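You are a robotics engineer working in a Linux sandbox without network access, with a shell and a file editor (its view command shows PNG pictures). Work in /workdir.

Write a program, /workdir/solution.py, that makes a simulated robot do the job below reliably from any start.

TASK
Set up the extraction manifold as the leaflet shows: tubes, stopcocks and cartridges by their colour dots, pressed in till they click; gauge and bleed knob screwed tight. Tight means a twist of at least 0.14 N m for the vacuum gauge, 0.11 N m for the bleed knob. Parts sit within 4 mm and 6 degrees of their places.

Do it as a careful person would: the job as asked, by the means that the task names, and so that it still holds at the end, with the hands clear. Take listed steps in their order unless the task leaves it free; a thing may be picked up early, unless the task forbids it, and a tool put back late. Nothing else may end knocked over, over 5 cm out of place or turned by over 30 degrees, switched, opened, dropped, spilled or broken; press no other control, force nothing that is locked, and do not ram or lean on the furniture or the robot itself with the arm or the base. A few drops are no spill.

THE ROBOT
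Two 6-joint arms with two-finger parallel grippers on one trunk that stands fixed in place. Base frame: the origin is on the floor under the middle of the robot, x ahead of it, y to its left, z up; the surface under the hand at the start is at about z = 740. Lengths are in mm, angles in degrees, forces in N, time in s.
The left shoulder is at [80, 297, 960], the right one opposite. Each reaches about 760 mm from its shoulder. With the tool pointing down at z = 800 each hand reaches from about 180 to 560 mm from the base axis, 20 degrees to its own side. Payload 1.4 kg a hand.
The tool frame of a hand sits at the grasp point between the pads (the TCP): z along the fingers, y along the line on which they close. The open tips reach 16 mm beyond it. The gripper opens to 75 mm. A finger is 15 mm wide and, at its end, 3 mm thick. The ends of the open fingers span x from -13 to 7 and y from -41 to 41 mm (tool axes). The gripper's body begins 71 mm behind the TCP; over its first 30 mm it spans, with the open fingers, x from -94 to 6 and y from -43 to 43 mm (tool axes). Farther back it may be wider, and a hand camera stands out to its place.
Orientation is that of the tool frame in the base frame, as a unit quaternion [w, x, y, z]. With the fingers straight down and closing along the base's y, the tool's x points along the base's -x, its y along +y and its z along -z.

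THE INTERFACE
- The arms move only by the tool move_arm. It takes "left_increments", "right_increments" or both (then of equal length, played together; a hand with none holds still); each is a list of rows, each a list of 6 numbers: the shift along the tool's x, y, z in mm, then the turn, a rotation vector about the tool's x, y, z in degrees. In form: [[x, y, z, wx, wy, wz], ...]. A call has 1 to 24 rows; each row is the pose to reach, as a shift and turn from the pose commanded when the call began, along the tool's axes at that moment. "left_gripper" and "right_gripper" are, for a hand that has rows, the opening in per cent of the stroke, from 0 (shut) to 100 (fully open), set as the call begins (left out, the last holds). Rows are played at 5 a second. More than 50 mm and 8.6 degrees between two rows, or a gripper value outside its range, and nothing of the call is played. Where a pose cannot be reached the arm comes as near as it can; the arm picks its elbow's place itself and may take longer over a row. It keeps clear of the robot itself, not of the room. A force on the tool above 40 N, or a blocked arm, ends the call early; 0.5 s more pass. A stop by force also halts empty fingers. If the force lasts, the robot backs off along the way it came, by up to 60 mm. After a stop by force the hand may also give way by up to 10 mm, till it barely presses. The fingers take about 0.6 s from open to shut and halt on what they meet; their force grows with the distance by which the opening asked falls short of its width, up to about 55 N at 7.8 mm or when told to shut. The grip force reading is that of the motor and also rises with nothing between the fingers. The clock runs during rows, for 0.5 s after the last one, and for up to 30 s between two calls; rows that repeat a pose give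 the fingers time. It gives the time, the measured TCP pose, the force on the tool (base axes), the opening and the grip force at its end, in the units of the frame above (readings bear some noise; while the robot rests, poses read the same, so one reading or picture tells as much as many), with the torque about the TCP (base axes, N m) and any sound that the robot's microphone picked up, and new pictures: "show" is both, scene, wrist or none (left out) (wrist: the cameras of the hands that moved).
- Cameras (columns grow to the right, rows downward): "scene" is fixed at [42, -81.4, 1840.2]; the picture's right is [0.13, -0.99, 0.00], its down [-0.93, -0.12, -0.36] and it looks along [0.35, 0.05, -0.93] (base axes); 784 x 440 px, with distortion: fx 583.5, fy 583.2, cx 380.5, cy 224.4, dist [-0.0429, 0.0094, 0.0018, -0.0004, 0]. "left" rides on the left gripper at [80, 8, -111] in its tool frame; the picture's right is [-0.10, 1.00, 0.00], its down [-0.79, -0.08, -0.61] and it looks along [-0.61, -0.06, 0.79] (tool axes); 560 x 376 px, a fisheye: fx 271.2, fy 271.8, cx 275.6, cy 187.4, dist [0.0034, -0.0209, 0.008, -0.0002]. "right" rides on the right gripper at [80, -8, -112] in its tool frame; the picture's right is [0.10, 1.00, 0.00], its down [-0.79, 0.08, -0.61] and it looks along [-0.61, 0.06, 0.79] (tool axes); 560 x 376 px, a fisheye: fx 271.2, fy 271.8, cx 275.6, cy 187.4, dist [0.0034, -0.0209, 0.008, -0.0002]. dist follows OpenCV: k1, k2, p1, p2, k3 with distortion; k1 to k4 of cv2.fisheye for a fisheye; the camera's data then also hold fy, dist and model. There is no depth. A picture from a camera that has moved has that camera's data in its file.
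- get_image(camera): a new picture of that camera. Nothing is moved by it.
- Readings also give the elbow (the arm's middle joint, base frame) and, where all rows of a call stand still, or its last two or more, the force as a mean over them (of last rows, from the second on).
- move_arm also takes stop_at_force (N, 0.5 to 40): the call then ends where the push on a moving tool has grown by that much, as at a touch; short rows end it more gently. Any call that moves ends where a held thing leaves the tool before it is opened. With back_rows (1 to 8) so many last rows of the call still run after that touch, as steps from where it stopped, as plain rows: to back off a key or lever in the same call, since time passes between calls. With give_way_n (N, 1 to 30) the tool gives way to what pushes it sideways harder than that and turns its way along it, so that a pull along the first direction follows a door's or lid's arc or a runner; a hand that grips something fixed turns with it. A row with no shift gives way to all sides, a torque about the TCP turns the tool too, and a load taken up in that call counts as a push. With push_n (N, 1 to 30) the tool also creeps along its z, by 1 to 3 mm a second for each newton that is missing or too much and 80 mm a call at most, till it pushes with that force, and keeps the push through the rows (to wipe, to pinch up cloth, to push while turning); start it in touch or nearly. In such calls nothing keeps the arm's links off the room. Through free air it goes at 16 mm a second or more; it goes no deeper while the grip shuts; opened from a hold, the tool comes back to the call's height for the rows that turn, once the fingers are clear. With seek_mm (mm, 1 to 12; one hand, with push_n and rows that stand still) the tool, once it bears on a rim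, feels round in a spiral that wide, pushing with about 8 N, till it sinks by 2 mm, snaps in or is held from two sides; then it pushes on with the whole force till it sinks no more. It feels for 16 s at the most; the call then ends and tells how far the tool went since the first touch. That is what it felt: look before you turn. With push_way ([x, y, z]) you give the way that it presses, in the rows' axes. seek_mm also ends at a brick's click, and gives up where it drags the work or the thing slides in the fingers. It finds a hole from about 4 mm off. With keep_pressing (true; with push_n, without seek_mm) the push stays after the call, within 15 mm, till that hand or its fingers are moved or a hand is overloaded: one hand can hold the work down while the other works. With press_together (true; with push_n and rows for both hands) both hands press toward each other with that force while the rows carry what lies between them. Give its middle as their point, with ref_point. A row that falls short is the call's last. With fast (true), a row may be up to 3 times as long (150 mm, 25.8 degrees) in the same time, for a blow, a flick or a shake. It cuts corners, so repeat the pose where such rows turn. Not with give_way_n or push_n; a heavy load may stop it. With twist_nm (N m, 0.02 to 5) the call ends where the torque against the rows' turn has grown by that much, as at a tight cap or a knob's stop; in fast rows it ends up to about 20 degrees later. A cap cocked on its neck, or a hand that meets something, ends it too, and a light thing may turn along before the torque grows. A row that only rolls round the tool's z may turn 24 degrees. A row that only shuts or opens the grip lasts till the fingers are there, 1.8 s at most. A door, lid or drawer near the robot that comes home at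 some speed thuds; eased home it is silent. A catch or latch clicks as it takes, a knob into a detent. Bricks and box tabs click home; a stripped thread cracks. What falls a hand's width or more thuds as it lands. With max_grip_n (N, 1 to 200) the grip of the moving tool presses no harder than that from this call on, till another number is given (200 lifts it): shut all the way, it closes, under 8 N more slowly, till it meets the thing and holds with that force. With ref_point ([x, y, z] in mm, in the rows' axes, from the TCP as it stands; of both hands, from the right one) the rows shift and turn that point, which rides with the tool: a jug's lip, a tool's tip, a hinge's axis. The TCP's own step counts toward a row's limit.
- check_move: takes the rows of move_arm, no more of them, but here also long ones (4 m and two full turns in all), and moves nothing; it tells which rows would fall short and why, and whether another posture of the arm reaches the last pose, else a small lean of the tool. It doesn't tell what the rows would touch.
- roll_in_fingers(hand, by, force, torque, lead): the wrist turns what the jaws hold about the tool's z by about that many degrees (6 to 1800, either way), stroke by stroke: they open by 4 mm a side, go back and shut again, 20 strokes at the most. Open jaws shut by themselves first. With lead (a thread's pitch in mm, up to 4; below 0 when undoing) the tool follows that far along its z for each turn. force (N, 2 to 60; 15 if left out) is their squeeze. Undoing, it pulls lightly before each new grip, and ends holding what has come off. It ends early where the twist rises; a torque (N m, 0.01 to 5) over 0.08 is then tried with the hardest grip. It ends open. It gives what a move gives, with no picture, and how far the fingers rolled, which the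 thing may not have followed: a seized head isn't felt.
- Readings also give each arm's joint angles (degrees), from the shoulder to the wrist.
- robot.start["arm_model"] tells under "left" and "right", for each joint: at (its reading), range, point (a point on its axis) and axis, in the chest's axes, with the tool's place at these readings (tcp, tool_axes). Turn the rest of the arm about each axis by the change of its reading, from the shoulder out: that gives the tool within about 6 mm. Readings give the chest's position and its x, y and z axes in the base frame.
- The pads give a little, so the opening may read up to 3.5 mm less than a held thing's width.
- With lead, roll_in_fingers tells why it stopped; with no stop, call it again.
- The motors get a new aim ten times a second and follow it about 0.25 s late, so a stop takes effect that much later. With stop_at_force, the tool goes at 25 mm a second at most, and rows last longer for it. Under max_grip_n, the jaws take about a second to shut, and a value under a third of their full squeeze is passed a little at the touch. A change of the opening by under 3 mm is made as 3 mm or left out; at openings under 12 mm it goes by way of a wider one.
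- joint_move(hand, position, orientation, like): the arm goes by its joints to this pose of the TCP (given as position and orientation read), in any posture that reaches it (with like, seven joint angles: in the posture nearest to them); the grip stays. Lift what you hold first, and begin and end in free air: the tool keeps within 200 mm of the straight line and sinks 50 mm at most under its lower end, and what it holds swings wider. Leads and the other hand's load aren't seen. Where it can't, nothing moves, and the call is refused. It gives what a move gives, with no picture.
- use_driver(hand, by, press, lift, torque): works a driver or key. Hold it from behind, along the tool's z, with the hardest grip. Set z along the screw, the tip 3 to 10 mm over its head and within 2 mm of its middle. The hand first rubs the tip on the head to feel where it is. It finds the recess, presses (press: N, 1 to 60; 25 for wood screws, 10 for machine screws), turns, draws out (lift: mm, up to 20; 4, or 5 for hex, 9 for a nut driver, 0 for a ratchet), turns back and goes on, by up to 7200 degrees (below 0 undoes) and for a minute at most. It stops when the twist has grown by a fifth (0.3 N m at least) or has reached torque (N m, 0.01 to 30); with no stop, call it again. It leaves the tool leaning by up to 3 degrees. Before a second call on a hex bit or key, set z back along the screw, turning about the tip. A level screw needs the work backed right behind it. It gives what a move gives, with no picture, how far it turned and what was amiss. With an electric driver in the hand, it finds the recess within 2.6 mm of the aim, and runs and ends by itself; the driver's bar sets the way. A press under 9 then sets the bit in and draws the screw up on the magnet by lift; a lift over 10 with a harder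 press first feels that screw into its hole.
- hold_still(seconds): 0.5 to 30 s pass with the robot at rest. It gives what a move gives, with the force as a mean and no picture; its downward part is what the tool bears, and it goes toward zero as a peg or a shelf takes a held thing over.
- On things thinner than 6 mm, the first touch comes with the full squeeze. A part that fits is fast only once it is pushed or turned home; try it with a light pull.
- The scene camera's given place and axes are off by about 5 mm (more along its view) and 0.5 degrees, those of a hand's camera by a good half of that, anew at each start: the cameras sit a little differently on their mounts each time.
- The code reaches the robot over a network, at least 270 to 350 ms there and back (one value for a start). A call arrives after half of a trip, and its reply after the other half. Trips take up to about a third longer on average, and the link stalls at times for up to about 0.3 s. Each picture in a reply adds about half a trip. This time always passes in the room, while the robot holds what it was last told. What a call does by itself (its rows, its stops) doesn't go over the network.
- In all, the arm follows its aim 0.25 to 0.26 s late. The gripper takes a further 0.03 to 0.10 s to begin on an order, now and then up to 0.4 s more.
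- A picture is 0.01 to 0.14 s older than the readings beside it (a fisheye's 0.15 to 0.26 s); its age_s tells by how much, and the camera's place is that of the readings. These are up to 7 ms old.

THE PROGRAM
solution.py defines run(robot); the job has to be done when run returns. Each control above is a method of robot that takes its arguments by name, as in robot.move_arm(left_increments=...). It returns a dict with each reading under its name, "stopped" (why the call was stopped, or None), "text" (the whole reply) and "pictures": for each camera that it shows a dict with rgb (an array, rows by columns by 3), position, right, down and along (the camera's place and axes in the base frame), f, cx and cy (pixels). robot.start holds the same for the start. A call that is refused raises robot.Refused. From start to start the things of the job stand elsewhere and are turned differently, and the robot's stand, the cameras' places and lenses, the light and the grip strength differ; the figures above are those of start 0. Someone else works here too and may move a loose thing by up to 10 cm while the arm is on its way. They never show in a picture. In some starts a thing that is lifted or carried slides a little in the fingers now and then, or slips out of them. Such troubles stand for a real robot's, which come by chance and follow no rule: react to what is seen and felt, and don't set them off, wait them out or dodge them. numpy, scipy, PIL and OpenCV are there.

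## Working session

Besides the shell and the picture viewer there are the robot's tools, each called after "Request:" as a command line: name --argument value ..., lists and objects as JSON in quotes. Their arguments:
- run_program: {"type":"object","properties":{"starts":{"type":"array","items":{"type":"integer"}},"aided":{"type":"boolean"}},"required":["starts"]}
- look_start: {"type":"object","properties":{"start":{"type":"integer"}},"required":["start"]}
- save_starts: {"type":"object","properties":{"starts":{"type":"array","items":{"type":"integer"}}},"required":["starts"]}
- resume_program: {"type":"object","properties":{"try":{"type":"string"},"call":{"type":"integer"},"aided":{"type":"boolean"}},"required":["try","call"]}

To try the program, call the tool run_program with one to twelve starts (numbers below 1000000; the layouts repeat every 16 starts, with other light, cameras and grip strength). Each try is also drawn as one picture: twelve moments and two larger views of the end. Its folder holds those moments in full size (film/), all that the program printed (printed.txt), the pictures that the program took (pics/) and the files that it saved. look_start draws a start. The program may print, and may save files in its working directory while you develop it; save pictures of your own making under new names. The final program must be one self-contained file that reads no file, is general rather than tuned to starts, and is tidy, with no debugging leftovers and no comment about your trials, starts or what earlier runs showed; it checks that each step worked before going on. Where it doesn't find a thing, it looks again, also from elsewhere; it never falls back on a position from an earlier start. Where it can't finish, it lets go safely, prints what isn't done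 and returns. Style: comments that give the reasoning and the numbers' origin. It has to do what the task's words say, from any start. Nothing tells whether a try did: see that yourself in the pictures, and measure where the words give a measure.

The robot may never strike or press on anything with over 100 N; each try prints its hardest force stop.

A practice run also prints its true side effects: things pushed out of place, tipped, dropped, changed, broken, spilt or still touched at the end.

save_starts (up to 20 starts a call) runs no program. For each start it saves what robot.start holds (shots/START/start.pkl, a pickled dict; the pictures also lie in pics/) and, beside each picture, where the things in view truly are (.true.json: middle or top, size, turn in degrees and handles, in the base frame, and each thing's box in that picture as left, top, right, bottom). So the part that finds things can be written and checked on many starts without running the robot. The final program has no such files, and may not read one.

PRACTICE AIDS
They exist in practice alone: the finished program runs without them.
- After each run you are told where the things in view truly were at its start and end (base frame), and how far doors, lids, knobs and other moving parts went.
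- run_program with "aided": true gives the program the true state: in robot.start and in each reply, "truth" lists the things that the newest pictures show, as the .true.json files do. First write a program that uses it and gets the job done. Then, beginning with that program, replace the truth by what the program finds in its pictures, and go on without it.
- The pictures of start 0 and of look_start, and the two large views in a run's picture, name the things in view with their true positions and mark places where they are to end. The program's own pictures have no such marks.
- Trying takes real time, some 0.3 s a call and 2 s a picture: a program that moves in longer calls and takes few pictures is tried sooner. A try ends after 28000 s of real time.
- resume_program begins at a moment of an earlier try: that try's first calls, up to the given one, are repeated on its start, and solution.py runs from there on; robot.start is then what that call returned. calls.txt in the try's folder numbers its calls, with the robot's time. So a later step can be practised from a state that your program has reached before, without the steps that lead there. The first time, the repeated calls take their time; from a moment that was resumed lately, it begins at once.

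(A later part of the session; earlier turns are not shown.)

```bash
cd /workdir && cat src/f_plan.py src/g_belief.py
```

```text
# ---------------------------------------------------------------- planning grips and ways

# The bench top, and the robot's plate, mast and arm columns out to where check_move refuses a pose.
FURNITURE = [block((0, 1500), (-1500, 1500), (BENCH - 200, BENCH)), block((-150, 179), (-428, 428), (790, 855)),
             block((-150, 40), (-70, 70), (855, 1600))] + [rod(71, 855, 1010, *shoulder(hand)[:2]) for hand in HANDS]

# All joints but the first, with the hand drawn in and high over everything on the bench.
TUCKED = (5, 100, 55, 90, 0)

# Round parts: width, the width to open to, and choices of the height that the pads are centred
# on, how far beyond the TCP that lies, and a cost. The tips end 16 mm beyond the TCP.
ROUND_GRIPS = {'tube': (16, 16, ((90, 7, 0), (93, 9, 1), (70, 5, 2), (50, 11, 4), (88, 11, 3))),
               'cartridge': (15.6, 21, ((45, 6, 0), (36, 8, 1), (50, 11, 2), (70, 4, 4))),
               'stopcock': (12, 12, ((29, 7, 0), (31, 11, 1))), 'plug': (11.4, 11.4, ((20, 9, 0), (21, 12, 1))),
               'gauge': (42, 42, ((30, 4, 0), (30, 9, 1))), 'knob': (26, 26, ((22, 8, 1), (22, 11, 2), (27, 10, 3)))}


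class Grip:
    """A way to hold a thing: the tool's pose in the thing's frame. Like grips share their key."""

    def __init__(self, frame, width, span, cost, key, azimuth=0):
        self.frame, self.width, self.span, self.cost, self.key = frame, width, span, cost, key
        self.azimuth = azimuth


def grips(thing, at):
    """The grips on a thing in this pose, with the jaws closing level."""
    if thing.kind == 'rack':
        for azimuth, lean in itertools.product((90, -90, 0, 180), range(-20, 56, 5)):
            width = 6 if azimuth % 180 else 30
            T = tool_pose((0, 0, 97), azimuth, lean) @ pose((0, 0, -4))
            yield Grip(T, width, width, 8 * (width > 6), (azimuth, lean))
    elif thing.kind == 'lid':
        for azimuth, lean, x in itertools.product((0, 180), range(-20, 56, 5), (0, -15, 15, -90, 90)):
            # The lowest corner of the tips stays 2 mm over the plate.
            drop = 7.5 * abs(np.sin(np.radians(lean))) + 7 * np.cos(np.radians(lean))
            T = tool_pose((x, 0, 32 + drop), azimuth, lean) @ pose((0, 0, -9))
            if abs(x) < 50:
                yield Grip(T, 24, 24, abs(x) / 10 + abs(lean) / 15, (azimuth, lean, x))
    else:
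        width, span, places = ROUND_GRIPS[thing.kind]
        up = at[2, :3]
        azimuths = range(0, 360, 10) if abs(up[2]) > 0.9 else (heading(up), heading(-up))
        for azimuth, lean, (height, beyond, cost) in itertools.product(azimuths, range(-180, 180, 5), places):
            if (turn(2, azimuth) @ turn(1, -lean))[:, 2] @ up > 0.2:
                T = tool_pose((0, 0, height), azimuth, lean) @ pose((0, 0, -beyond))
                key = (lean, height, beyond) + (round(azimuth / 10) % 36,) * (thing.kind == 'stopcock')
                yield Grip(T, width, span, cost, key, azimuth)


def clearance(hand, joints, gap, solids, load=None, within=25.0):
    """How far the arm, and the balls of its load in the tool's frame, are from the solids."""
    frames = links(hand, joints)
    least = within
    for part in (hand_balls(hand, gap), load):
        if part is not None:
            for group in (part[part[:, 3] <= 4], part[part[:, 3] > 4]):
                if len(group):
                    gaps = solids.distance(apply(frames[6], group[:, :3]), least + group[:, 3].max() + 1)
                    least = min(least, (gaps - group[:, 3]).min())
    part = arm_balls(frames)
    return min(least, (solids.distance(part[:, :3], max(least, 0) + 51) - part[:, 3]).min())


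def strain(joints):
    """A cost for postures near the joints' ends or with the elbow nearly straight."""
    return (np.maximum(0, 1 - leeway(joints) / 20) ** 2).sum() * 4 + (abs(joints[5]) + abs(joints[4] - 90)) / 60


class Site:
    """A pose in which a thing is taken or put, and the grips that a hand can use there.

    The pose is given in the frame of the seat, if there is one; the thing sits `depth` deep in it.
    The fingers open by `slack` on each side.
    """

    def __init__(self, world, thing, seat, local, depth, slack):
        self.thing, self.seat, self.local, self.depth, self.slack = thing, seat, local, depth, slack
        self.at, self.lift = self.place(), max(depth + 15, 30)
        others = [s for t in world.placed([thing]) for s in t.solids()]
        self.others = Solids(FURNITURE + others)
        self.solids = Solids(FURNITURE + others + thing.solids(self.at))
        self.options, self.checked = {}, {}

    def place(self):
        return self.local if self.seat is None else self.seat.pose @ self.local

    def reachable(self, hand):
        """For each key, the grips that the joints allow, the easiest first."""
        if hand not in self.options:
            self.options[hand] = {}
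            for grip in grips(self.thing, self.at):
                T = self.at @ grip.frame
                outward = unit(T[:2, 3] - shoulder(hand)[:2])
                if outward @ T[:2, 1] > 0.999 or outward @ (T[:2, 2] - T[:2, 0]) < -0.8:
                    continue
                low = posture(hand, T)
                high = posture(hand, raised(T, self.lift)) if leeway(low).min() > 4 else low
                if leeway(high).min() > 4:
                    self.options[hand].setdefault(grip.key, []).append((strain(low) + strain(high) / 2, grip))
            for entries in self.options[hand].values():
                entries.sort(key=lambda entry: entry[0])
        return self.options[hand]

    def room(self, hand, grip):
        """The least clearance of the open hand on its way straight down to the grip."""
        least = 8.0
        for height in (0, 8, 18, 30, 50, 75, 100):
            if height <= max(self.lift, 30) and least > 0:
                joints = posture(hand, raised(self.at @ grip.frame, height))
                least = min(least, clearance(hand, joints, grip.span + 2 * self.slack, self.solids, within=least))
        return least

    def best(self, hand, key):
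        """Cost and grip of the best free choice for this key, or None."""
        if (hand, key) not in self.checked:
            free = []
            for cost, grip in self.reachable(hand)[key]:
                if len(free) < 3:
                    room = self.room(hand, grip)
                    if room > 0.8:
                        free.append((cost + 10 / room, grip))
            self.checked[hand, key] = min(free, key=lambda entry: entry[0], default=None)
        return self.checked[hand, key]


def transfer(start, end, hands=HANDS, enough=8):
    """The best way to carry a thing from one site to another in one grip: cost, hand, two grips."""
    ranked = []
    for hand in hands:
        here = start.reachable(hand)
        there = end.reachable(hand) if here else {}
        ranked += [(here[key][0][0] + there[key][0][0] + here[key][0][1].cost, hand, key) for key in here if key in there]
    ways = []
    for _, hand, key in sorted(ranked, key=lambda entry: entry[0]):
        take = start.best(hand, key)
        put = take and end.best(hand, key)
        if put:
            ways.append((take[0] + put[0] + take[1].cost, hand, take[1], put[1]))
            if len(ways) >= enough:
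                break
    return min(ways, key=lambda way: way[0], default=None)




def sweep(hand, start, end):
    """About how far the hand's outermost points go, and how far it turns, between two postures."""
    tools = [links(hand, start + (end - start) * share)[6] for share in np.linspace(0, 1, 5)]
    corners = np.array([apply(T, [(0, 0, 16), (100, 0, -120), (-90, 0, -70)]) for T in tools])
    return (4 * np.linalg.norm(np.diff(corners, axis=0), axis=2).max(),
            4 * max(apart(A, B)[1] for A, B in zip(tools, tools[1:])))


def find_way(hand, start, end, gap, load, solids, opening=None):
    """Postures that lead from one to the other in straight joint moves, clear of the solids.

    The shortest chain through a few postures above both ends is tried; a leg that comes too near
    to something is struck out. The margin shrinks toward the ends, to what they have themselves.
    The fingers take their new opening as the last leg begins.
    """
    def room(joints, gaps):
        return min(clearance(hand, joints, some, solids, load, 50) for some in gaps)

    def is_free(leg):
        a, b = vias[list(leg)]
        length, share = sweep(hand, a, b)[0] + 1, 0.0
        while share < 1:
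            joints = a + (b - a) * share
            place = links(hand, joints)[6][:3, 3]
            spare = room(joints, [gap] if leg[1] != 1 or opening is None else [opening] + [gap] * bool(share * length < 60))
            spare -= min(margin, *[own - 1 + 0.12 * np.linalg.norm(place - T[:3, 3]) for T, own in ends])
            if spare < 0:
                return False
            share += max(spare, 5) / length
        return True

    ends = [(links(hand, joints)[6], room(joints, [some])) for joints, some in ((start, gap), (end, opening or gap))]
    nodes = [np.r_[joints[0], TUCKED] for joints in (start, end)]
    for (T, _), height, back in itertools.product(ends, (35, 70, 120, 180, 250), (0, 0.6)):
        inward = unit((shoulder(hand) - T[:3, 3]) * (1, 1, 0))
        nodes.append(posture(hand, pose(height * (EZ + back * inward)) @ T))
    random = np.random.default_rng(0)
    for margin, extra in ((22, 0), (12, 1), (6, 3)):
        vias = np.vstack([nodes] + [nodes + random.normal(0, (6, 6, 6, 15, 15, 25), np.shape(nodes)) for _ in range(extra)])
        vias = np.vstack([start, end, np.clip(vias, LIMITS[:, 0] + 4, LIMITS[:, 1] - 4)])
        costs = np.linalg.norm((vias[:, None] - vias) * (8, 8, 7, 4, 3, 2), axis=2) + 30
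        checked = set()
        for _ in range(400):
            before = dijkstra(costs, indices=1, return_predecessors=True)[1]
            if before[0] < 0:
                break
            chain = [0]
            while chain[-1] != 1:
                chain.append(before[chain[-1]])
            for leg in zip(chain, chain[1:]):
                if leg not in checked and not is_free(leg):
                    costs[leg] = costs[leg[::-1]] = np.inf
                    break
                checked.add(leg)
            else:
                return vias[chain]
    raise Trouble('there is no free way for the arm')


def best_stroke(site):
    """The hand and grips that turn a round thing farthest: hand, grip at the start, angle."""
    ranked = []
    for hand in HANDS:
        for key, entries in site.reachable(hand).items():
            if key[0] % 10 == 0 and -20 <= key[0] <= 60 and entries[0][1].cost == 0:
                free = {grip.azimuth: (cost, grip) for cost, grip in entries if cost < 6 and clearance(
                    hand, posture(hand, site.at @ grip.frame), grip.span + 2 * site.slack, site.others, within=5) > 4}
                for azimuth, (_, grip) in free.items():
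                    run = list(itertools.takewhile(free.__contains__, ((azimuth - 10 * k) % 360 for k in range(16))))
                    ranked.append((10 * len(run) - 10 - 6 * max(free[a][0] for a in run), hand, grip, 10 * len(run) - 10))
    for _, hand, grip, angle in sorted(ranked, key=lambda entry: -entry[0]):
        if angle >= 20 and site.room(hand, grip) > 2:
            return hand, grip, angle
    raise Trouble(f'no hand can turn the {site.thing.name}')
# ---------------------------------------------------------------- where the hands truly are

class Belief:
    """A Kalman filter over the errors of the arms' readings and of the things' places.

    An arm's error is a row in its tool frame. It is made of offsets of the joints, which drift with
    the posture as the links sag, of a smooth rest, and of a part that holds only near the posture
    of the last picture. The spreads are those that pictures of a fixed thing showed.
    """
    OFFSETS, DRIFTS = np.array([0.4, 0.9, 0.6, 1.5, 1.6, 2.3]), np.array([0.4, 0.76, 0.2, 1.0, 1.6, 0.1])
    SMOOTH, LOCAL = np.repeat([2.0, 0.3], 3), np.repeat([1.0, 0.15], 3)
    WAVES = np.random.default_rng(0).normal(size=(14, 6)) / 80
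    MIDDLE = np.array([10, 35, 110, 0, 90, 0])

    def __init__(self, world):
        self.world = world
        self.anchors = dict.fromkeys(HANDS, self.MIDDLE)
        sizes = [self.terms('left', self.MIDDLE).shape[1]] * 2 + [6] * len(world.things)
        ends = np.cumsum(sizes)
        self.slots = {key: np.arange(end - size, end) for key, size, end in zip([*HANDS, *world.things], sizes, ends)}
        self.mean, self.covariance = np.zeros(ends[-1]), np.eye(ends[-1])

    def nearness(self, hand, joints):
        return np.exp(-0.5 * (np.linalg.norm(joints - self.anchors[hand]) / 30) ** 2)

    def terms(self, hand, joints):
        slopes, phases = joint_slopes(hand, joints), self.WAVES @ joints
        waves = np.r_[0.7, np.r_[np.sin(phases), np.cos(phases)] / np.sqrt(len(phases))]
        return np.hstack([np.diag(self.LOCAL) * self.nearness(hand, joints), slopes * self.OFFSETS,
                          np.kron((joints - self.MIDDLE) / 195, slopes * self.DRIFTS),
                          np.kron(waves, np.diag(self.SMOOTH))])

    def error(self, hand, joints):
        return from_row(self.terms(hand, joints) @ self.mean[self.slots[hand]])

    def spread(self, key, joints=None):
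        """The spread of a thing's row, or of a hand's at these joints."""
        terms = np.eye(6) if joints is None else self.terms(key, joints)
        return np.sqrt(np.diag(terms @ self.covariance[np.ix_(self.slots[key], self.slots[key])] @ terms.T))

    def loosen(self, key, spread, kept=1.0):
        """Add doubt to a thing's place, or to the local part of a hand's; keep a share of the old."""
        slot = self.slots[key][:6]
        self.mean[slot] *= kept
        self.covariance[slot] *= kept
        self.covariance[:, slot] *= kept
        self.covariance[slot, slot] += np.square(spread)

    def arrive(self, hand, joints):
        """Move the local part to a new posture; friction renews a little of it even in the same."""
        kept = 0.9 * self.nearness(hand, joints)
        self.loosen(hand, np.sqrt(1 - kept ** 2), kept)
        self.anchors[hand] = joints

    def learn(self, hand, joints, fit, seen):
        """Take in what a fit says about the hand and the things seen, each with its number in it."""
        numbers = [0, *seen.values()]
        cells = np.concatenate([6 * k + np.arange(6) for k in numbers])
        spreads = np.concatenate([fit.spreads[k] for k in numbers])
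        # Taking the fit's own prior out again leaves what the picture alone has told.
        certainty = np.linalg.inv(fit.covariance[np.ix_(cells, cells)])
        pull, certainty = certainty @ fit.rows.ravel()[cells], certainty - np.eye(len(cells))
        terms = np.zeros((len(cells), len(self.mean)))
        terms[:6, self.slots[hand]] = self.terms(hand, joints)
        for row, thing in enumerate(seen, 1):
            terms[6 * row + np.arange(6), self.slots[thing]] = 1
        terms /= spreads[:, None]
        cross = self.covariance @ terms.T
        gain = cross @ np.linalg.inv(np.eye(len(cells)) + certainty @ terms @ cross)
        self.mean += gain @ pull
        self.covariance -= gain @ certainty @ cross.T
        self.covariance = (self.covariance + self.covariance.T) / 2
        for thing in self.world.placed():
            if thing.seat is None:
                self.world.put(thing, nudged(thing.pose, self.mean[self.slots[thing]]))
            self.mean[self.slots[thing]] = 0


class View:
    """A hand's picture with the readings that belong to it."""

    def __init__(self, arm, data):
        self.arm, self.data, self.gap = arm, data, arm.gap
        self.read = Picture(data).place @ inverse(arm.given_mount)
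        self.joints = posture(arm.hand, self.read)
        self.load, self.hold = arm.load, arm.hold

    def picture(self):
        picture, view = Picture(self.data), inverse(self.arm.mount)
        for front, side in itertools.product((False, True), (1, -1)):
            finger = (FINGER + (0, self.gap / 2, 0))[(FINGER[:, 0] > 7) | (not front)] * (1, side, 1)
            for part in (finger[finger[:, 2] > -31], finger[finger[:, 2] < -29]):
                picture.hide(apply(view, part), front)
        picture.hide(apply(view, BODY), True)
        return picture

    def tool(self):
        return self.read @ self.arm.belief.error(self.arm.hand, self.joints)

    def camera(self):
        return self.tool() @ self.arm.mount


class Arm:
    """One arm, moved by true poses: what the belief knows of its error is allowed for."""

    def __init__(self, robot, hand, belief):
        self.robot, self.hand, self.belief = robot, hand, belief
        self.load = self.hold = self.grasp = None
        self.note(robot.start)
        self.aim = self.read
        self.mount = self.given_mount = inverse(self.read) @ Picture(robot.start['pictures'][hand]).place

    def note(self, reply):
        quaternion = np.roll(reply[self.hand + '_orientation'], -1)
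        self.read = pose(reply[self.hand + '_position'], Rotation.from_quat(quaternion).as_matrix())
        self.joints = np.delete(reply[self.hand + '_joint angles'], 2)
        self.gap = reply[self.hand + '_finger_gap']
        self.force = np.array(reply[self.hand + '_wrist_force'])
        self.torque = np.array(reply[self.hand + '_ft_torque'])
        self.stopped, self.text = reply.get('stopped'), reply.get('text', '')

    def place(self):
        return self.read @ self.belief.error(self.hand, self.joints)

    def view(self):
        view = View(self, self.robot.get_image(camera=self.hand)['pictures'][self.hand])
        self.read, self.joints = view.read, view.joints
        return view

    def calibrate(self, views):
        """Find the camera's place on the hand from the open fingers, the one sharp thing in a mean."""
        picture = Picture({**views[0].data, 'rgb': np.mean([view.data['rgb'] for view in views], 0)})
        fit = Fit(picture, pose(), self.given_mount, [0] * 6)
        if fit.add(finger_outline(), pose(), [2.5, 2.5, 3, 0.3, 0.3, 0.3], held=True):
            self.mount = inverse(fit.view(1))

    def play(self, rows, opening=None, **options):
        """One call of move_arm; False if it was stopped. `aim` keeps count of the commanded pose."""
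        if opening is not None:
            options[self.hand + '_gripper'] = float(np.clip(100 * opening / STROKE, 0, 100))
        self.note(self.robot.move_arm(**{self.hand + '_increments': np.round(rows, 3).tolist()}, **options))
        short = 'out of reach' in self.text
        self.aim = self.read if self.stopped or short or 'push_n' in options else self.aim @ from_row(rows[-1])
        if short:
            raise Trouble(f'the {self.hand} arm falls short')
        return not self.stopped

    def follow(self, poses, trust=1.0, wait=False, **options):
        """Go through true poses; False if stopped.

        Friction leaves the hand about 1 mm behind its aim. Going on the same way the lag stays, so
        the rows count from the reading (trust 1); going to and fro they count from the aim (0).
        """
        self.aim = self.aim @ from_row(trust * to_row(inverse(self.aim) @ self.read))
        for first in range(0, len(poses), 23):
            # A first row that stands still lasts until the fingers are there.
            joints, last = self.joints, np.zeros(6)
            rows = [last] * (wait and not first)
            for T in poses[first:first + 23]:
                for _ in range(2):
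                    aim = T @ inverse(self.belief.error(self.hand, joints))
                    joints = posture(self.hand, aim)
                # A row may be 50 mm and 8.6 degrees from the one before.
                step = to_row(inverse(from_row(last)) @ inverse(self.aim) @ aim)
                step /= max(1, np.linalg.norm(step[:3]) / 49, np.linalg.norm(step[3:]) / 8.4)
                last = to_row(from_row(last) @ from_row(step))
                rows.append(last)
            if not self.play(rows, **options):
                return False
        return True

    def line(self, T, step=8.0, **options):
        start = self.place()
        row = to_row(inverse(start) @ T)
        count = int(max(np.linalg.norm(row[:3]), 3 * np.linalg.norm(row[3:])) / step) + 1
        return self.follow([start @ from_row(row * (k + 1) / count) for k in range(count)], **options)

    def swing(self, end, **options):
        """A straight move of the joints that starts and ends softly."""
        start = posture(self.hand, self.place())
        length, angle = sweep(self.hand, start, end)
        count = int(max(length / 26, angle / 5)) + 3
        shares = (1 - np.cos(np.pi * np.arange(1, count + 1) / count)) / 2
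        if not self.follow([links(self.hand, start + (end - start) * share)[6] for share in shares], 0.4, **options):
            raise Trouble(f'the {self.hand} arm was stopped on its way')

    def grip(self, opening, **options):
        self.play(np.zeros((1, 6)), opening, **options)
```

```bash
cd /workdir && cat src/h_scout.py src/i_hands.py
```

```text
# ---------------------------------------------------------------- finding things

# The large things, and how well each tells the camera's pose.
LANDMARKS = {'tank': 1.0, 'tray': 1.0, 'rack': 1.0, 'lid': 1.2, 'stand': 0.3, 'leaflet': 0.2}
# The merit that a thing in good view reaches and that other things taken for it do not.
CONVINCING = dict(tank=110, tray=150, rack=110, lid=140, stand=68, leaflet=52,
                  gauge=36, knob=18, cartridge=18, tube=18, stopcock=12, plug=12)
# The survey: rings round the shoulder (radius, lean) and the first joint's angles on each. At 990
# the hand is over all but the leaflet, which stands beyond the outer ring.
TOUR = ((210, 0, (-45, 5, 55)), (310, 5, (45, 15, -15, -45)), (400, 22, (-25, 5, 35)))
PARKED = np.array([-50, *TUCKED])


class Sighting:
    """A place at which a view seems to show a thing."""

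    def __init__(self, view, fit, start):
        self.view, self.fit, self.start = view, fit, start
        self.share, self.count = fit.last['share'], fit.last['count']
        self.merit = self.count * (1.6 - 0.6 / self.share)
        self.pose = nudged(start, fit.change(1))


class Scout:
    """Moves the arms through free air and keeps the world up to date from their pictures."""

    def __init__(self, robot):
        self.world = World()
        self.belief = Belief(self.world)
        self.arms = {hand: Arm(robot, hand, self.belief) for hand in HANDS}

    def offer(self, fit, edges, at, spread, screens, least):
        origin = pose(at[:3, 3])
        return fit.add(moved(inverse(origin) @ at, edges), origin, spread, screens=screens, least=least)

    def match(self, view, focus=()):
        """Fit the known things to a view and learn from it. Gives the fit and the things seen."""
        world, belief, hand = self.world, self.belief, view.arm.hand
        belief.arrive(hand, view.joints)
        picture, tool, camera = view.picture(), view.tool(), inverse(view.camera())
        fit = Fit(picture, tool, view.arm.mount, 1.3 * belief.spread(hand, view.joints))
        screens = world.screens(more=view.load.solids(tool @ view.hold, False) if view.load else ())
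        shown = {}
        for thing in world.placed():
            points = apply(camera @ thing.pose, thing.edges[:, POINT])
            if thing.seat is None and (thing in focus or thing.kind not in RESTS):
                shown[thing] = (picture.shows(points) & (np.linalg.norm(points, axis=1) < 600)).mean()
        seen = {}
        # Large things in full view come first: they are hard to mistake, and narrow the search.
        for thing in sorted(shown, key=lambda t: -shown[t] * LANDMARKS.get(t.kind, 0)):
            if shown[thing] > 0.2:
                belief.loosen(thing, np.array([0.2, 0.2, 0, 0, 0, 0.1]) * (thing is not world.tank))
                spread = 1.3 * belief.spread(thing) + (0.4, 0.4, 0.2, 0.1, 0.1, 0.3)
                number = self.offer(fit, world.edges(thing, focus), thing.pose, spread, screens, 0.55)
                if number:
                    seen[thing] = number
        if seen:
            belief.learn(hand, view.joints, fit, seen)
        if view.load:
            # Between flat pads a thing can only slide along them and swing about the closing line.
            pads = pose((0, 0, 8))
            number = fit.add(moved(inverse(pads) @ view.arm.grasp, view.load.edges), pads, (1.2, 0.5, 1.2, 1, 2, 1),
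                             held=True, screens=screens, gap=view.gap)
            if number:
                seen[view.load] = number
                view.arm.hold = fit.pose(number) @ inverse(pads) @ view.arm.grasp
        return fit, seen

    def scan(self, view, thing, area=AREA):
        """Search a view for a thing that rests on the bench. Gives sightings, the best first."""
        world, picture, camera = self.world, view.picture(), view.camera()
        without = [thing] + world.riders(thing)
        taken = Solids([s for t in world.placed(without) for s in t.solids(clear=t is not world.tank)])
        edges, found = world.edges(thing), []
        # What the camera's pose may be off by shows as a thing that floats or leans.
        doubt = self.belief.spread(view.arm.hand, view.joints)
        spread = [4, 4, 2 + doubt[:3].max(), *[0.5 + doubt[3:].max()] * 2, 8 if thing.kind in RESTS else 2.5]
        for rest in RESTS.get(thing.kind, [pose()]):
            if thing.kind in RESTS:
                headings = [0] if abs(rest[2, 2]) > 0.9 else range(0, 360, 9)
            else:
                headings = range(-135, -45, 2) if thing is world.leaflet else range(0, 360, 4)
            for T in candidates(picture, camera, edges, thing.marks(), rest, area, taken, headings):
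                fit = Fit(picture, view.tool(), view.arm.mount, [0.1] * 3 + [0.01] * 3)
                if self.offer(fit, edges, T @ rest, spread, world.screens(without, thing.solids(T @ rest, False)), 0.45):
                    found.append(Sighting(view, fit, T @ rest))
        return sorted(found, key=lambda sighting: -sighting.merit)

    def accept(self, thing, sighting):
        view = sighting.view
        thing.seat = thing.holder = None
        self.world.put(thing, sighting.start)
        self.belief.loosen(thing, (40, 40, 0.3, 0.1, 0.1, 10), kept=0)
        self.belief.arrive(view.arm.hand, view.joints)
        self.belief.learn(view.arm.hand, view.joints, sighting.fit, {thing: 1})

    def obstacles(self, without=()):
        return Solids(FURNITURE + [s for t in self.world.placed(without) for s in t.solids()])

    def travel(self, arm, end, opening=None):
        """Move an arm to a posture or a pose, after the other one has got out of the way."""
        for other in self.arms.values():
            if other is not arm and np.abs(other.joints - PARKED).max() > 10 and end is not PARKED:
                self.travel(other, PARKED)
        end = posture(arm.hand, end) if end.ndim == 2 else end
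        load = skin(arm.load.solids(arm.hold)) if arm.load else None
        way = find_way(arm.hand, posture(arm.hand, arm.place()), end, arm.gap, load, self.obstacles(), opening)
        for k, joints in enumerate(way[1:], 2):
            arm.swing(joints, opening=opening if k == len(way) else None)

    def tour(self, move):
        """Pictures of the whole bench from both hands."""
        views = []
        for arm in (self.arms['right'], self.arms['left']):
            for radius, lean, swings in TOUR:
                for swing in swings:
                    joints = posture(arm.hand, tool_pose(shoulder(arm.hand) + (radius, 0, 30), 0, lean))
                    move(arm, np.r_[swing, joints[1:]], opening=STROKE)
                    views.append(arm.view())
            move(arm, PARKED)
        return views

    def look_at(self, point, skip=0):
        """Point a hand at a spot from close by; `skip` passes over the views that were best."""
        options, solids, screens = [], self.obstacles(), self.world.screens()
        glass = Solids(self.world.tank.solids() if self.world.tank.pose is not None else [])
        for hand, aside, lean, distance in itertools.product(HANDS, range(-90, 91, 30), (0, 20, 40), (100, 150, 220)):
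            T = tool_pose(point, heading(point - shoulder(hand)) + aside, lean) @ pose((0, 0, -distance))
            joints, eye = posture(hand, T), apply(T, self.arms[hand].mount[:3, 3])
            if leeway(joints).min() > 5 and clearance(hand, joints, STROKE, solids) > 20:
                hidden = [screened(point[None], eye, some, 0, 25)[0] for some in (screens, glass)]
                options.append((strain(joints) + distance / 25 + abs(lean - 25) / 15 + 20 * hidden[0] + 3 * hidden[1], hand, T))
        chosen = []
        for _, hand, T in sorted(options, key=lambda option: option[0]):
            if all(apart(T, other)[1] > 45 for _, other in chosen):
                chosen.append((hand, T))
        if not chosen:
            raise Trouble('no hand can look there')
        hand, T = chosen[skip % len(chosen)]
        self.travel(self.arms[hand], T, STROKE)
        return self.arms[hand].view()

    def inspect(self, thing, point, radius, tries=2):
        """Look for a thing round a spot from close by, and take it into the world if it is there."""
        area = [(max(middle - radius, low), min(middle + radius, high)) for middle, (low, high) in zip(point, AREA)]
        for skip in range(tries):
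            view = self.look_at(np.array([*point[:2], BENCH + 20]), skip)
            self.match(view)
            sightings = self.scan(view, thing, area)
            if sightings and sightings[0].merit >= CONVINCING[thing.kind]:
                self.accept(thing, sightings[0])
                self.match(view, [thing])
                return True
        return False

    def search(self, thing, views):
        """Find a thing in the views of a tour: whatever looks like it gets a closer look."""
        doubtful, tried = [], []

        def holds(sighting):
            middle = apply(sighting.pose, thing.edges[:, POINT].mean(0))
            if any(np.linalg.norm(middle - other) < 25 for other in tried):
                return False
            tried.append(middle)
            return self.inspect(thing, middle, 50 if thing.kind in RESTS else 170)

        for view in views:
            for sighting in self.scan(view, thing)[:2]:
                if sighting.merit >= 0.8 * CONVINCING[thing.kind] and sighting.share > 0.75 and holds(sighting):
                    return
                doubtful.append(sighting)
        if not any(holds(sighting) for sighting in sorted(doubtful, key=lambda s: -s.merit)[:8]):
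            raise Trouble(f'the {thing.name} is not to be seen')

    def read_tray(self, views):
        """Tell by their bands' colours which parts stand in which holes of the tray."""
        world = self.world
        holes = [(kind, world.tray.pose @ pose((x, y, z))) for kind, (y, z, _) in TRAY_ROWS.items() for x in TRAY_X]
        screens = world.screens(more=[s for kind, T in holes for s in Thing(kind).solids(T)])
        votes, counts = np.zeros((len(holes), len(COLOURS))), np.full(len(holes), 1e-6)
        for view in views:
            picture, camera = view.picture(), view.camera()
            for k, (kind, T) in enumerate(holes):
                radius, low, high = BANDS[kind]
                toward = heading(camera[:3, 3] - T[:3, 3])
                band = np.array([T[:3, 3] + turn(2, toward + side) @ (radius, 0, z)
                                 for side in (-35, 0, 35) for z in np.linspace(low + 2, high - 2, 4)])
                seen = apply(inverse(camera), band[~screened(band, camera[:3, 3], screens)])
                seen = seen[picture.shows(seen) & (np.linalg.norm(seen, axis=1) < 450)]
                votes[k] += [picture.is_colour(picture.project(seen), colour).sum() for colour in COLOURS]
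                counts[k] += len(seen)
        shares = votes / counts[:, None]
        for row, kind in enumerate(TRAY_ROWS):
            table = shares[6 * row:6 * row + 6].T
            for part, colour, hole in zip(world.parts[kind], *linear_sum_assignment(-table)):
                part.paint(COLOURS[colour])
                if table[colour, hole] > 0.3:
                    part.pose, part.seat = holes[6 * row + hole][1], world.tray
        world.plug.pose, world.plug.seat = holes[12 + shares[12:].max(1).argmin()][1], world.tray
        world.stocked = True

    def survey(self):
        world = self.world
        self.arms['left'].swing(PARKED)
        views = self.tour(lambda arm, joints, **options: arm.swing(joints, **options))
        for arm in self.arms.values():
            arm.calibrate([view for view in views if view.arm is arm])
        large, best = [getattr(world, kind) for kind in LANDMARKS], {}
        for view in views:
            self.match(view)
            for thing in large:
                for sighting in self.scan(view, thing)[:1] if thing.pose is None else ():
                    if sighting.merit >= CONVINCING[thing.kind] and sighting.share > 0.8:
                        self.accept(thing, sighting)
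                    elif thing not in best or sighting.merit > best[thing].merit:
                        best[thing] = sighting
        if world.leaflet.pose is None and world.leaflet in best:
            self.accept(world.leaflet, best[world.leaflet])
        for view in views:
            self.match(view)
        for thing in large:
            if thing.pose is None:
                self.search(thing, views)
        close = self.look_at(apply(world.tray.pose, (0, -10, 100)))
        self.match(close)
        self.read_tray(views + [close])
        for thing in world.things:
            if thing.pose is None:
                self.search(thing, views)
# ---------------------------------------------------------------- taking and placing

class Handler(Scout):
    """Takes things and puts them down, each time aiming from a picture taken just before."""

    def take(self, arm, site, grip):
        thing, opening = site.thing, grip.span + 2 * site.slack
        self.travel(arm, raised(thing.pose @ grip.frame, site.lift), opening)
        self.match(arm.view(), [thing])
        arm.line(raised(thing.pose @ grip.frame, 18), 6)
        arm.line(thing.pose @ grip.frame, 4, stop_at_force=10)
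        arm.grasp = squared(inverse(arm.place()) @ thing.pose, grip)
        arm.grip(0, max_grip_n=200)
        arm.load, arm.hold, thing.holder, thing.seat = thing, arm.grasp, arm, None
        arm.line(raised(arm.place(), site.lift))

    def put(self, arm, site, spin):
        def at(height):
            return raised(site.place() @ spin, height) @ inverse(arm.hold)

        self.travel(arm, at(site.lift))
        self.match(arm.view())
        arm.line(at(site.depth + 8), 3)
        self.match(arm.view())
        arm.line(at(site.depth + 4.5), 2)
        arm.line(at(site.depth + 2), 2)
        arm.line(at(-4), 2 if site.depth < 30 else 4, stop_at_force=6)

    def offset(self, arm, goal):
        """How far the thing in the hand is off its goal, in the goal's axes."""
        return to_row(inverse(goal) @ arm.place() @ arm.hold)

    def shift(self, arm, way, count=1, **options):
        step = arm.read[:3, :3].T @ way
        return arm.play([np.r_[step * (k + 1) / count, 0, 0, 0] for k in range(count)], **options)

    def release(self, arm, opening, lift):
        thing = arm.load
        self.world.put(thing, arm.place() @ arm.hold)
        arm.grip(opening)
        arm.load = thing.holder = None
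        arm.line(raised(arm.place(), lift))


def squared(hold, grip):
    """The pads bring a thing into the middle and square it to themselves; the rest stays."""
    row = to_row(hold @ grip.frame)
    return from_row(row * (1, 0, 1, 0, 1, 0)) @ inverse(grip.frame)
```

```bash
cd /workdir && cat dev/harness.py dev/mk.sh dev/x7.py dev/x8.py dev/tr.sh; echo ------; cat dev/t10.py; echo ------; cat dev/lib.py; echo -----; cat dev/rp.py; ls dev runs
```

```text
# ================================================================ development only
import pickle, time, sys, re, os, traceback, glob
np.set_printoptions(precision=1,suppress=True,linewidth=220)
class Log:
    def __init__(s,r,n=0):
        s.r=r; s.start=r.start; s.Refused=r.Refused; s.f=open('log.pkl','wb'); s.n=n; s.put('start',{},r.start); s.truth={}
    def put(s,name,kw,out):
        o=out
        if isinstance(out,dict):
            o=dict(out)
            if 'pictures' in o: o['pictures']={c:{k:(cv2.imencode('.png',v)[1].tobytes() if k=='rgb' else v) for k,v in p.items()} for c,p in o['pictures'].items()}
        pickle.dump((s.n,name,kw,o),s.f); s.f.flush(); s.n+=1
    def __getattr__(s,name):
        def call(**kw):
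            try: out=getattr(s.r,name)(**kw)
            except s.r.Refused as e:
                s.put(name,kw,{'refused':str(e)}); raise
            s.put(name,kw,out); s.last=out
            for t in out.get('truth') or []: s.truth[t['name']]=t
            return out
        return call
LOG=None; T0=time.time(); OUT=None
def say(*a):
    print(f'[{LOG.n-1} {time.time()-T0:.0f}s]',*a,file=OUT,flush=True)
def drawfit(fit,sc=2):
    p=fit.picture; im=cv2.resize(p.rgb,None,fx=sc,fy=sc,interpolation=cv2.INTER_CUBIC)
    for k,it in enumerate(fit.items,1):
        for u in p.project(apply(fit.view(k),fit.visible(k)[:,POINT])): cv2.circle(im,tuple(np.round(((u+.5)*sc-.5)*4).astype(int)),4,(0,255,0) if it['held'] else (255,0,255),-1,cv2.LINE_AA,2)
    return im
_match=Scout.match
def match(self,view,*a,**k):
    before=view.tool(); sp=self.belief.spread(view.arm.hand,view.joints)
    fit,seen=_match(self,view,*a,**k)
    say('look',view.arm.hand[0],'d',to_row(inverse(before)@view.tool()),' '.join(f"{t.name.replace(' ','_')}:{fit.items[n-1]['count']}/{fit.items[n-1]['share']*100:.0f}" for t,n in seen.items()),*(['HELD',fit.change(seen[view.load])] if view.load in seen else ['HELD?',fit.last['count'],round(fit.last['share'],2)] if view.load else []))
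    if view.n==LOG.n-1: cv2.imwrite(f'f{view.n:04d}.jpg',drawfit(fit)[::-1,::-1,::-1],[1,85])
    return fit,seen
Scout.match=match
_vi=View.__init__
def vi(self,*a): _vi(self,*a); self.n=LOG.n-1
View.__init__=vi
_accept=Scout.accept
def accept(self,thing,s):
    _accept(self,thing,s); say('found',thing.name,'in',s.view.n,s.count,round(s.share,2),thing.pose[:3,3],thing.pose[:3,2],round(heading(thing.pose[:,0]),1))
Scout.accept=accept
_scan=Scout.scan
def scan(self,view,thing,*a):
    r=_scan(self,view,thing,*a)
    if r and (a or thing.kind in RESTS): say('scan',thing.name,view.n,' '.join(f'{s.merit:.0f}/{s.share*100:.0f}@{s.pose[0,3]:.0f},{s.pose[1,3]:.0f}^{s.pose[2,2]:.0f}' for s in r[:3]))
    return r
Scout.scan=scan
_play=Arm.play
def play(self,rows,opening=None,**o):
    r0=self.read; a0=self.aim; ok=_play(self,rows,opening,**o); want=a0@from_row(np.array(rows[-1],float))
    extra=[l[:150] for l in self.text.split('\n') if not re.match(r'(left|right)_|time|chest|stops so|(left|right) joints allow|truth',l)]
    say(self.hand[0],len(rows),'d',self.read[:3,3]-r0[:3,3],'err',self.read[:3,3]-want[:3,3],round(apart(self.read,want)[1],1),'at',self.place()[:3,3],'F',self.force,'T',np.round(self.torque*100).astype(int),'gap',self.gap,{**o,**({} if opening is None else {'open':round(float(opening),1)})} or '',*extra)
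    return ok
Arm.play=play
class Pk(pickle.Pickler):
    def persistent_id(s,o):
        if isinstance(o,Log): return 'LOG'
        if isinstance(o,type) and globals().get(o.__name__) is o and o.__module__==Scout.__module__: return o.__name__
class Un(pickle.Unpickler):
    def persistent_load(s,n): return LOG if n=='LOG' else globals()[n]
def checkpoint(job,tag=''):
    with open(f's{LOG.n-1:04d}.pkl','wb') as f: Pk(f).dump(job)
    say('CHECKPOINT',tag)
def begin(robot,resume=None):
    global LOG,OUT
    OUT=open('trace.txt','w')
    if resume and robot.start['time']>0:
        LOG=Log(robot,resume[1]); job=Un(open(glob.glob(f'/workdir/runs/{resume[0]}*/s{resume[1]:04d}.pkl')[0],'rb')).load()
        for a in job.arms.values():
            if not hasattr(a,'aim'): a.aim=a.read
        for t in job.world.things: t.paint(t.colour)
        return LOG,job
    LOG=Log(robot); return LOG,None
#!/bin/bash
cd /workdir; cat src/*.py dev/harness.py dev/$1 > solution.py; python -m py_compile solution.py && rm -rf __pycache__
def pick(a,b,h,key):
    return a.best(h,key)[1],b.best(h,key)[1]
def press(job,arm,force,travel=3):
    start=arm.read; aim=arm.aim
    rows=[to_row(inverse(aim)@straining(arm.hand,raised(start,-travel*s),-EZ*force*s,arm.hold[:3,3])) for s in np.linspace(0,1,9)[1:]]
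    arm.play(rows,stop_at_force=35); job.match(arm.view())
    r=to_row(inverse(arm.aim)@arm.read); arm.play([r/2,r])
def step(job,t,h,key,off=0,seek=False):
    w=job.world; s2=2; a=Site(w,t,None,t.pose,26,3); b=Site(w,t,w.lid,pose((PORTS[t.colour]+off,0,62)),8,s2)
    g1,g2=pick(a,b,h,key); arm=job.arms[h]; spin=g2.frame@inverse(g1.frame)
    say('STEP',t.name,h,key,g1.azimuth,g2.azimuth)
    job.take(arm,a,g1); job.put(arm,b,spin); say('off',job.offset(arm,b.place()@spin)); job.match(arm.view()); checkpoint(job)
    if seek:
        arm.play([np.zeros(6)]*3,push_n=10,seek_mm=5,push_way=(arm.read[:3,:3].T@-EZ).tolist()); say(arm.text[-400:])
        say('off',job.offset(arm,b.place()@spin)); job.match(arm.view()); say('off',job.offset(arm,b.place()@spin))
    press(job,arm,25)
    say('off',job.offset(arm,b.place()@spin)); job.match(arm.view()); say('off',job.offset(arm,b.place()@spin))
    job.release(arm,g2.span+2*s2,b.lift)
    t.pose=w.lid.pose@pose((PORTS[t.colour],0,62)); t.seat=w.lid
    job.match(arm.view()); checkpoint(job)
def run(robot):
    robot,job=begin(robot,('019',270)); w=job.world; c=w.parts['cartridge']
    try:
        step(job,c[0],'left',(20,45,6))
        step(job,c[1],'right',(-30,45,6),3,True)
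        step(job,c[2],'right',(45,70,4))
    except Exception: traceback.print_exc(file=sys.stdout)
def run(robot):
    robot,job=begin(robot,('017',76)); w=job.world; t=w.knob; arm=job.arms['right']
    try:
        for a in job.arms.values(): job.belief.mean[job.belief.slots[a.hand]]=0; s=job.belief.slots[a.hand]; job.belief.covariance[s]=0; job.belief.covariance[:,s]=0; job.belief.covariance[s,s]=1
        job.match(arm.view())
        hole=lambda: w.tank.pose@pose((*VALVE_HOLES['knob'],BLOCK_TOP))
        off=lambda: (inverse(hole())@arm.place()@arm.hold)[:3,3]
        say('off',off())
        arm.play([np.zeros(6)]*2,push_n=6,seek_mm=3,push_way=(arm.read[:3,:3].T@-EZ).tolist()); say(arm.text[-100:])
        job.match(arm.view()); say('off',off()); depth=-off()[2]
        job.release(arm,34,30); t.pose=raised(hole(),-depth); t.seat=w.tank; checkpoint(job)
        site=Site(w,t,w.tank,pose((*VALVE_HOLES['knob'],BLOCK_TOP-depth-3)),0,4)
        ROUND_GRIPS['knob']=(26,26,((25,9,0),))
        h,g,ang=best_stroke(site); arm=job.arms[h]; say(h,g.key,g.azimuth,ang)
        job.travel(arm,raised(t.pose@g.frame,30),34); job.match(arm.view())
        at=lambda a,d: raised(hole(),-d)@spun(2,-a)@g.frame
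        arm.line(at(0,depth-12),5); arm.line(at(0,depth),4,stop_at_force=10); checkpoint(job)
        angles=np.linspace(0,ang,int(ang/7.5)+2); turned=0; tight=0
        def height():
            v=arm.view(); fit,_=job.match(v); T=raised(hole(),-depth); k=job.offer(fit,t.edges,T,[.3,.3,4,.3,.3,0],None,.3)
            if k: say('knob depth',depth-fit.change(k)[2],fit.last['count']); cv2.imwrite(f'f{v.n:04d}.jpg',drawfit(fit)[::-1,::-1,::-1],[1,85])
        for k in range(60):
            d=lambda a: depth+(turned+a)/360*1.0*(tight==0)
            force=26 if tight<2 else (40,200,200)[tight-2]
            arm.follow([at(a,d(a)) for a in angles[1:]],0,True,opening=0,max_grip_n=force)
            if arm.torque[2]>.2 or tight:
                if not tight: depth=d(ang)
                tight+=1
            turned+=ang; say('turned',turned)
            arm.follow([at(a,d(0)) for a in angles[-2::-1]],0,True,opening=34)
            if k%3==0 or tight: height()
            if tight==5 or turned>2400: break
    except Exception: traceback.print_exc(file=sys.stdout)
#!/bin/bash
# tr.sh from to [run] : lines of the newest trace
d=$(ls -d /workdir/runs/${3}* | tail -1); awk -F'[[ ]' -v a=${1:-0} -v b=${2:-99999} '$2>=a && $2<=b' $d/trace.txt | sed -e 's/ the force on the tool changed by as much.*/ TOUCH/' -e 's/  */ /g' -e 's/\[ /[/g' -e 's/ \]/]/g' -e "s/'//g" | cut -c1-${W:-260}
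------
from t6 import *
def full(s):
    w=layout(s); L=pickle.load(open(f'full{s}.pkl','rb'))
    for t in w.things:
        if L[t.name] is not None: t.pose=L[t.name]
    if s==15: w.leaflet.pose=w.tank.pose@pose((-30,180,0)); w.stand.pose=w.tank.pose@pose((130,-190,0)); w.knob.pose=pose((220,-236,740)); w.gauge.pose=pose((230,-100,740))
    if s==6: w.gauge.pose=spun(2,180,(227,-392,740))@RESTS['gauge'][1]
    if s in(8,12): w.knob.pose=w.knob.pose@RESTS['knob'][2]
    if s==7: w.parts['cartridge'][0].pose=pose((400,380,740))@RESTS['cartridge'][0]
    return w
def desc(way,a,b):
    if way is None: return '--'
    c,h,g1,g2=way; T1=a.at@g1.frame; T2=b.at@g2.frame
    return f'{h[0]}{c:.0f}{list(g1.key)}az{heading(-T1[:,0]+T1[:,2]*0):.0f}/{heading(-T2[:,0]):.0f} r{a.room(h,g1):.1f}/{b.room(h,g2):.1f}'.replace(' ','',len(g1.key)-1)
if __name__=='__main__':
  for s in map(int,sys.argv[1:]):
    w=full(s); T=w.tank.pose; t0=time.time(); out=[]
    def go(t,at,l1,l2,s1=5,s2=2.5):
        a=Site(w,t,t.pose,l1,s1); b=Site(w,t,at,l2,s2); way=transfer(a,b,enough=3)
        if way: out.append(t.name[:3]+':'+way[1][0]+str(way[2].key[0 if t.kind not in('rack','lid') else 1]))
        else:
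            f=lambda S:''.join(h[0] for h in HANDS if any(S.best(h,k) for k in S.reachable(h)))
            out.append(t.name[:3]+':X('+f(a)+'>'+f(b)+')')
        t.seat=None; t.pose=at
    for t in (w.gauge,w.knob): go(t,T@pose((*VALVE_HOLES[t.kind],BLOCK_TOP-9)),30,25,8)
    go(w.rack,T@pose((0,0,7)),30,125); out.append('|')
    by=lambda k:sorted(w.parts[k],key=lambda t:-PORTS[t.colour])
    for t in by('tube'): go(t,w.rack.pose@pose((PORTS[t.colour],0,4)),35,60,4,2)
    out.append('|'); go(w.lid,T@pose((0,0,102)),30,35); out.append('|')
    for t in by('stopcock'): go(t,w.lid.pose@pose((PORTS[t.colour],0,34)),25,25)
    go(w.plug,w.lid.pose@pose((90,0,34)),25,25); out.append('|')
    for t in by('cartridge'): go(t,w.lid.pose@pose((PORTS[t.colour],0,61)),35,30,3,2)
    print(s,' '.join(out),round(time.time()-t0),flush=True)
------
import glob
for f in sorted(glob.glob('/workdir/src/*.py')): exec(compile(open(f).read(),f,'exec'))
import tl, pickle
from tl import load, pics, montage, survey, truth0, rundir
def tcp(r,hand): return pose(r[hand+'_position'],Rotation.from_quat(np.roll(r[hand+'_orientation'],-1)).as_matrix())
def drawfit(fit,sc=2,im=None):
    p=fit.picture
    if im is None:
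        im=p.rgb.copy(); im[p.hidden>0]=im[p.hidden>0]*.6+np.array([60,0,0])
        im=cv2.resize(im,None,fx=sc,fy=sc,interpolation=cv2.INTER_CUBIC)
    for k,it in enumerate(fit.items,1):
        e=fit.visible(k)
        for u in p.project(apply(fit.view(k),e[:,POINT])): cv2.circle(im,tuple(np.round(((u+.5)*sc-.5)*4).astype(int)),4,(255,0,255),-1,cv2.LINE_AA,2)
    return im
-----
# offline: load a checkpoint and logged pictures
from lib import *
import io
class Un(pickle.Unpickler):
    def persistent_load(s,n): return None if n=='LOG' else globals()[n]
def state(run,n): return Un(open(glob.glob(f'/workdir/runs/{run}*/s{n:04d}.pkl')[0],'rb')).load()
def views(job,run):
    out={}
    for i,c,p,r,_ in pics(run+'*'):
        if c!='scene':
            job.arms[c].gap=r[c+'_finger_gap']; out[i]=View(job.arms[c],p)
    return out
dev:
ba0.py
ba1.pkl
ba1.py
ba2.py
bag.py
bodyrows.pkl
cams4.pkl
ed.py
ex1.py
ex2.py
ex3.py
ex4.py
full0.pkl
full1.pkl
full10.pkl
full11.pkl
full12.pkl
full13.pkl
full14.pkl
full15.pkl
full2.pkl
full3.pkl
full4.pkl
full5.pkl
full6.pkl
full7.pkl
full8.pkl
full9.pkl
harness.py
kin.py
lay.py
lay0.pkl
lay1.pkl
lay10.pkl
lay11.pkl
lay12.pkl
lay13.pkl
lay14.pkl
lay15.pkl
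lay2.pkl
lay3.pkl
lay4.pkl
lay5.pkl
lay6.pkl
lay7.pkl
lay8.pkl
lay9.pkl
lib.py
logrobot.py
m1.py
m2.py
mk.sh
mo.py
o1.txt
o2.txt
obs0.pkl
obs1.pkl
rp.py
src_old1
t1.py
t10.py
t11.py
t12.py
t13.py
t14.py
t15.py
t16.py
t17.py
t18.py
t19.py
t2.py
t20.py
t21.py
t22.py
t23.py
t24.py
t25.py
t26.py
t27.py
t3.py
t4.py
t5.py
t6.py
t7.py
t8.py
t9.py
tl.py
tr.sh
x1.py
x2.py
x3.py
x4.py
x5.py
x6.py
x7.py
x8.py

runs:
002_start1
003_start1
004_start1
005_start0
005_start2
005_start3
005_start4
005_start5
005_start6
005_start7
005_start8
006_start1
006_start10
006_start11
006_start12
006_start13
006_start14
006_start15
006_start9
007_start2
008_start1
010_start1
011_start1
012_start1
013_start1
014_start1
015_start1
016_start1
017_start1
018_start1
019_start1
020_start1
021_start1
```

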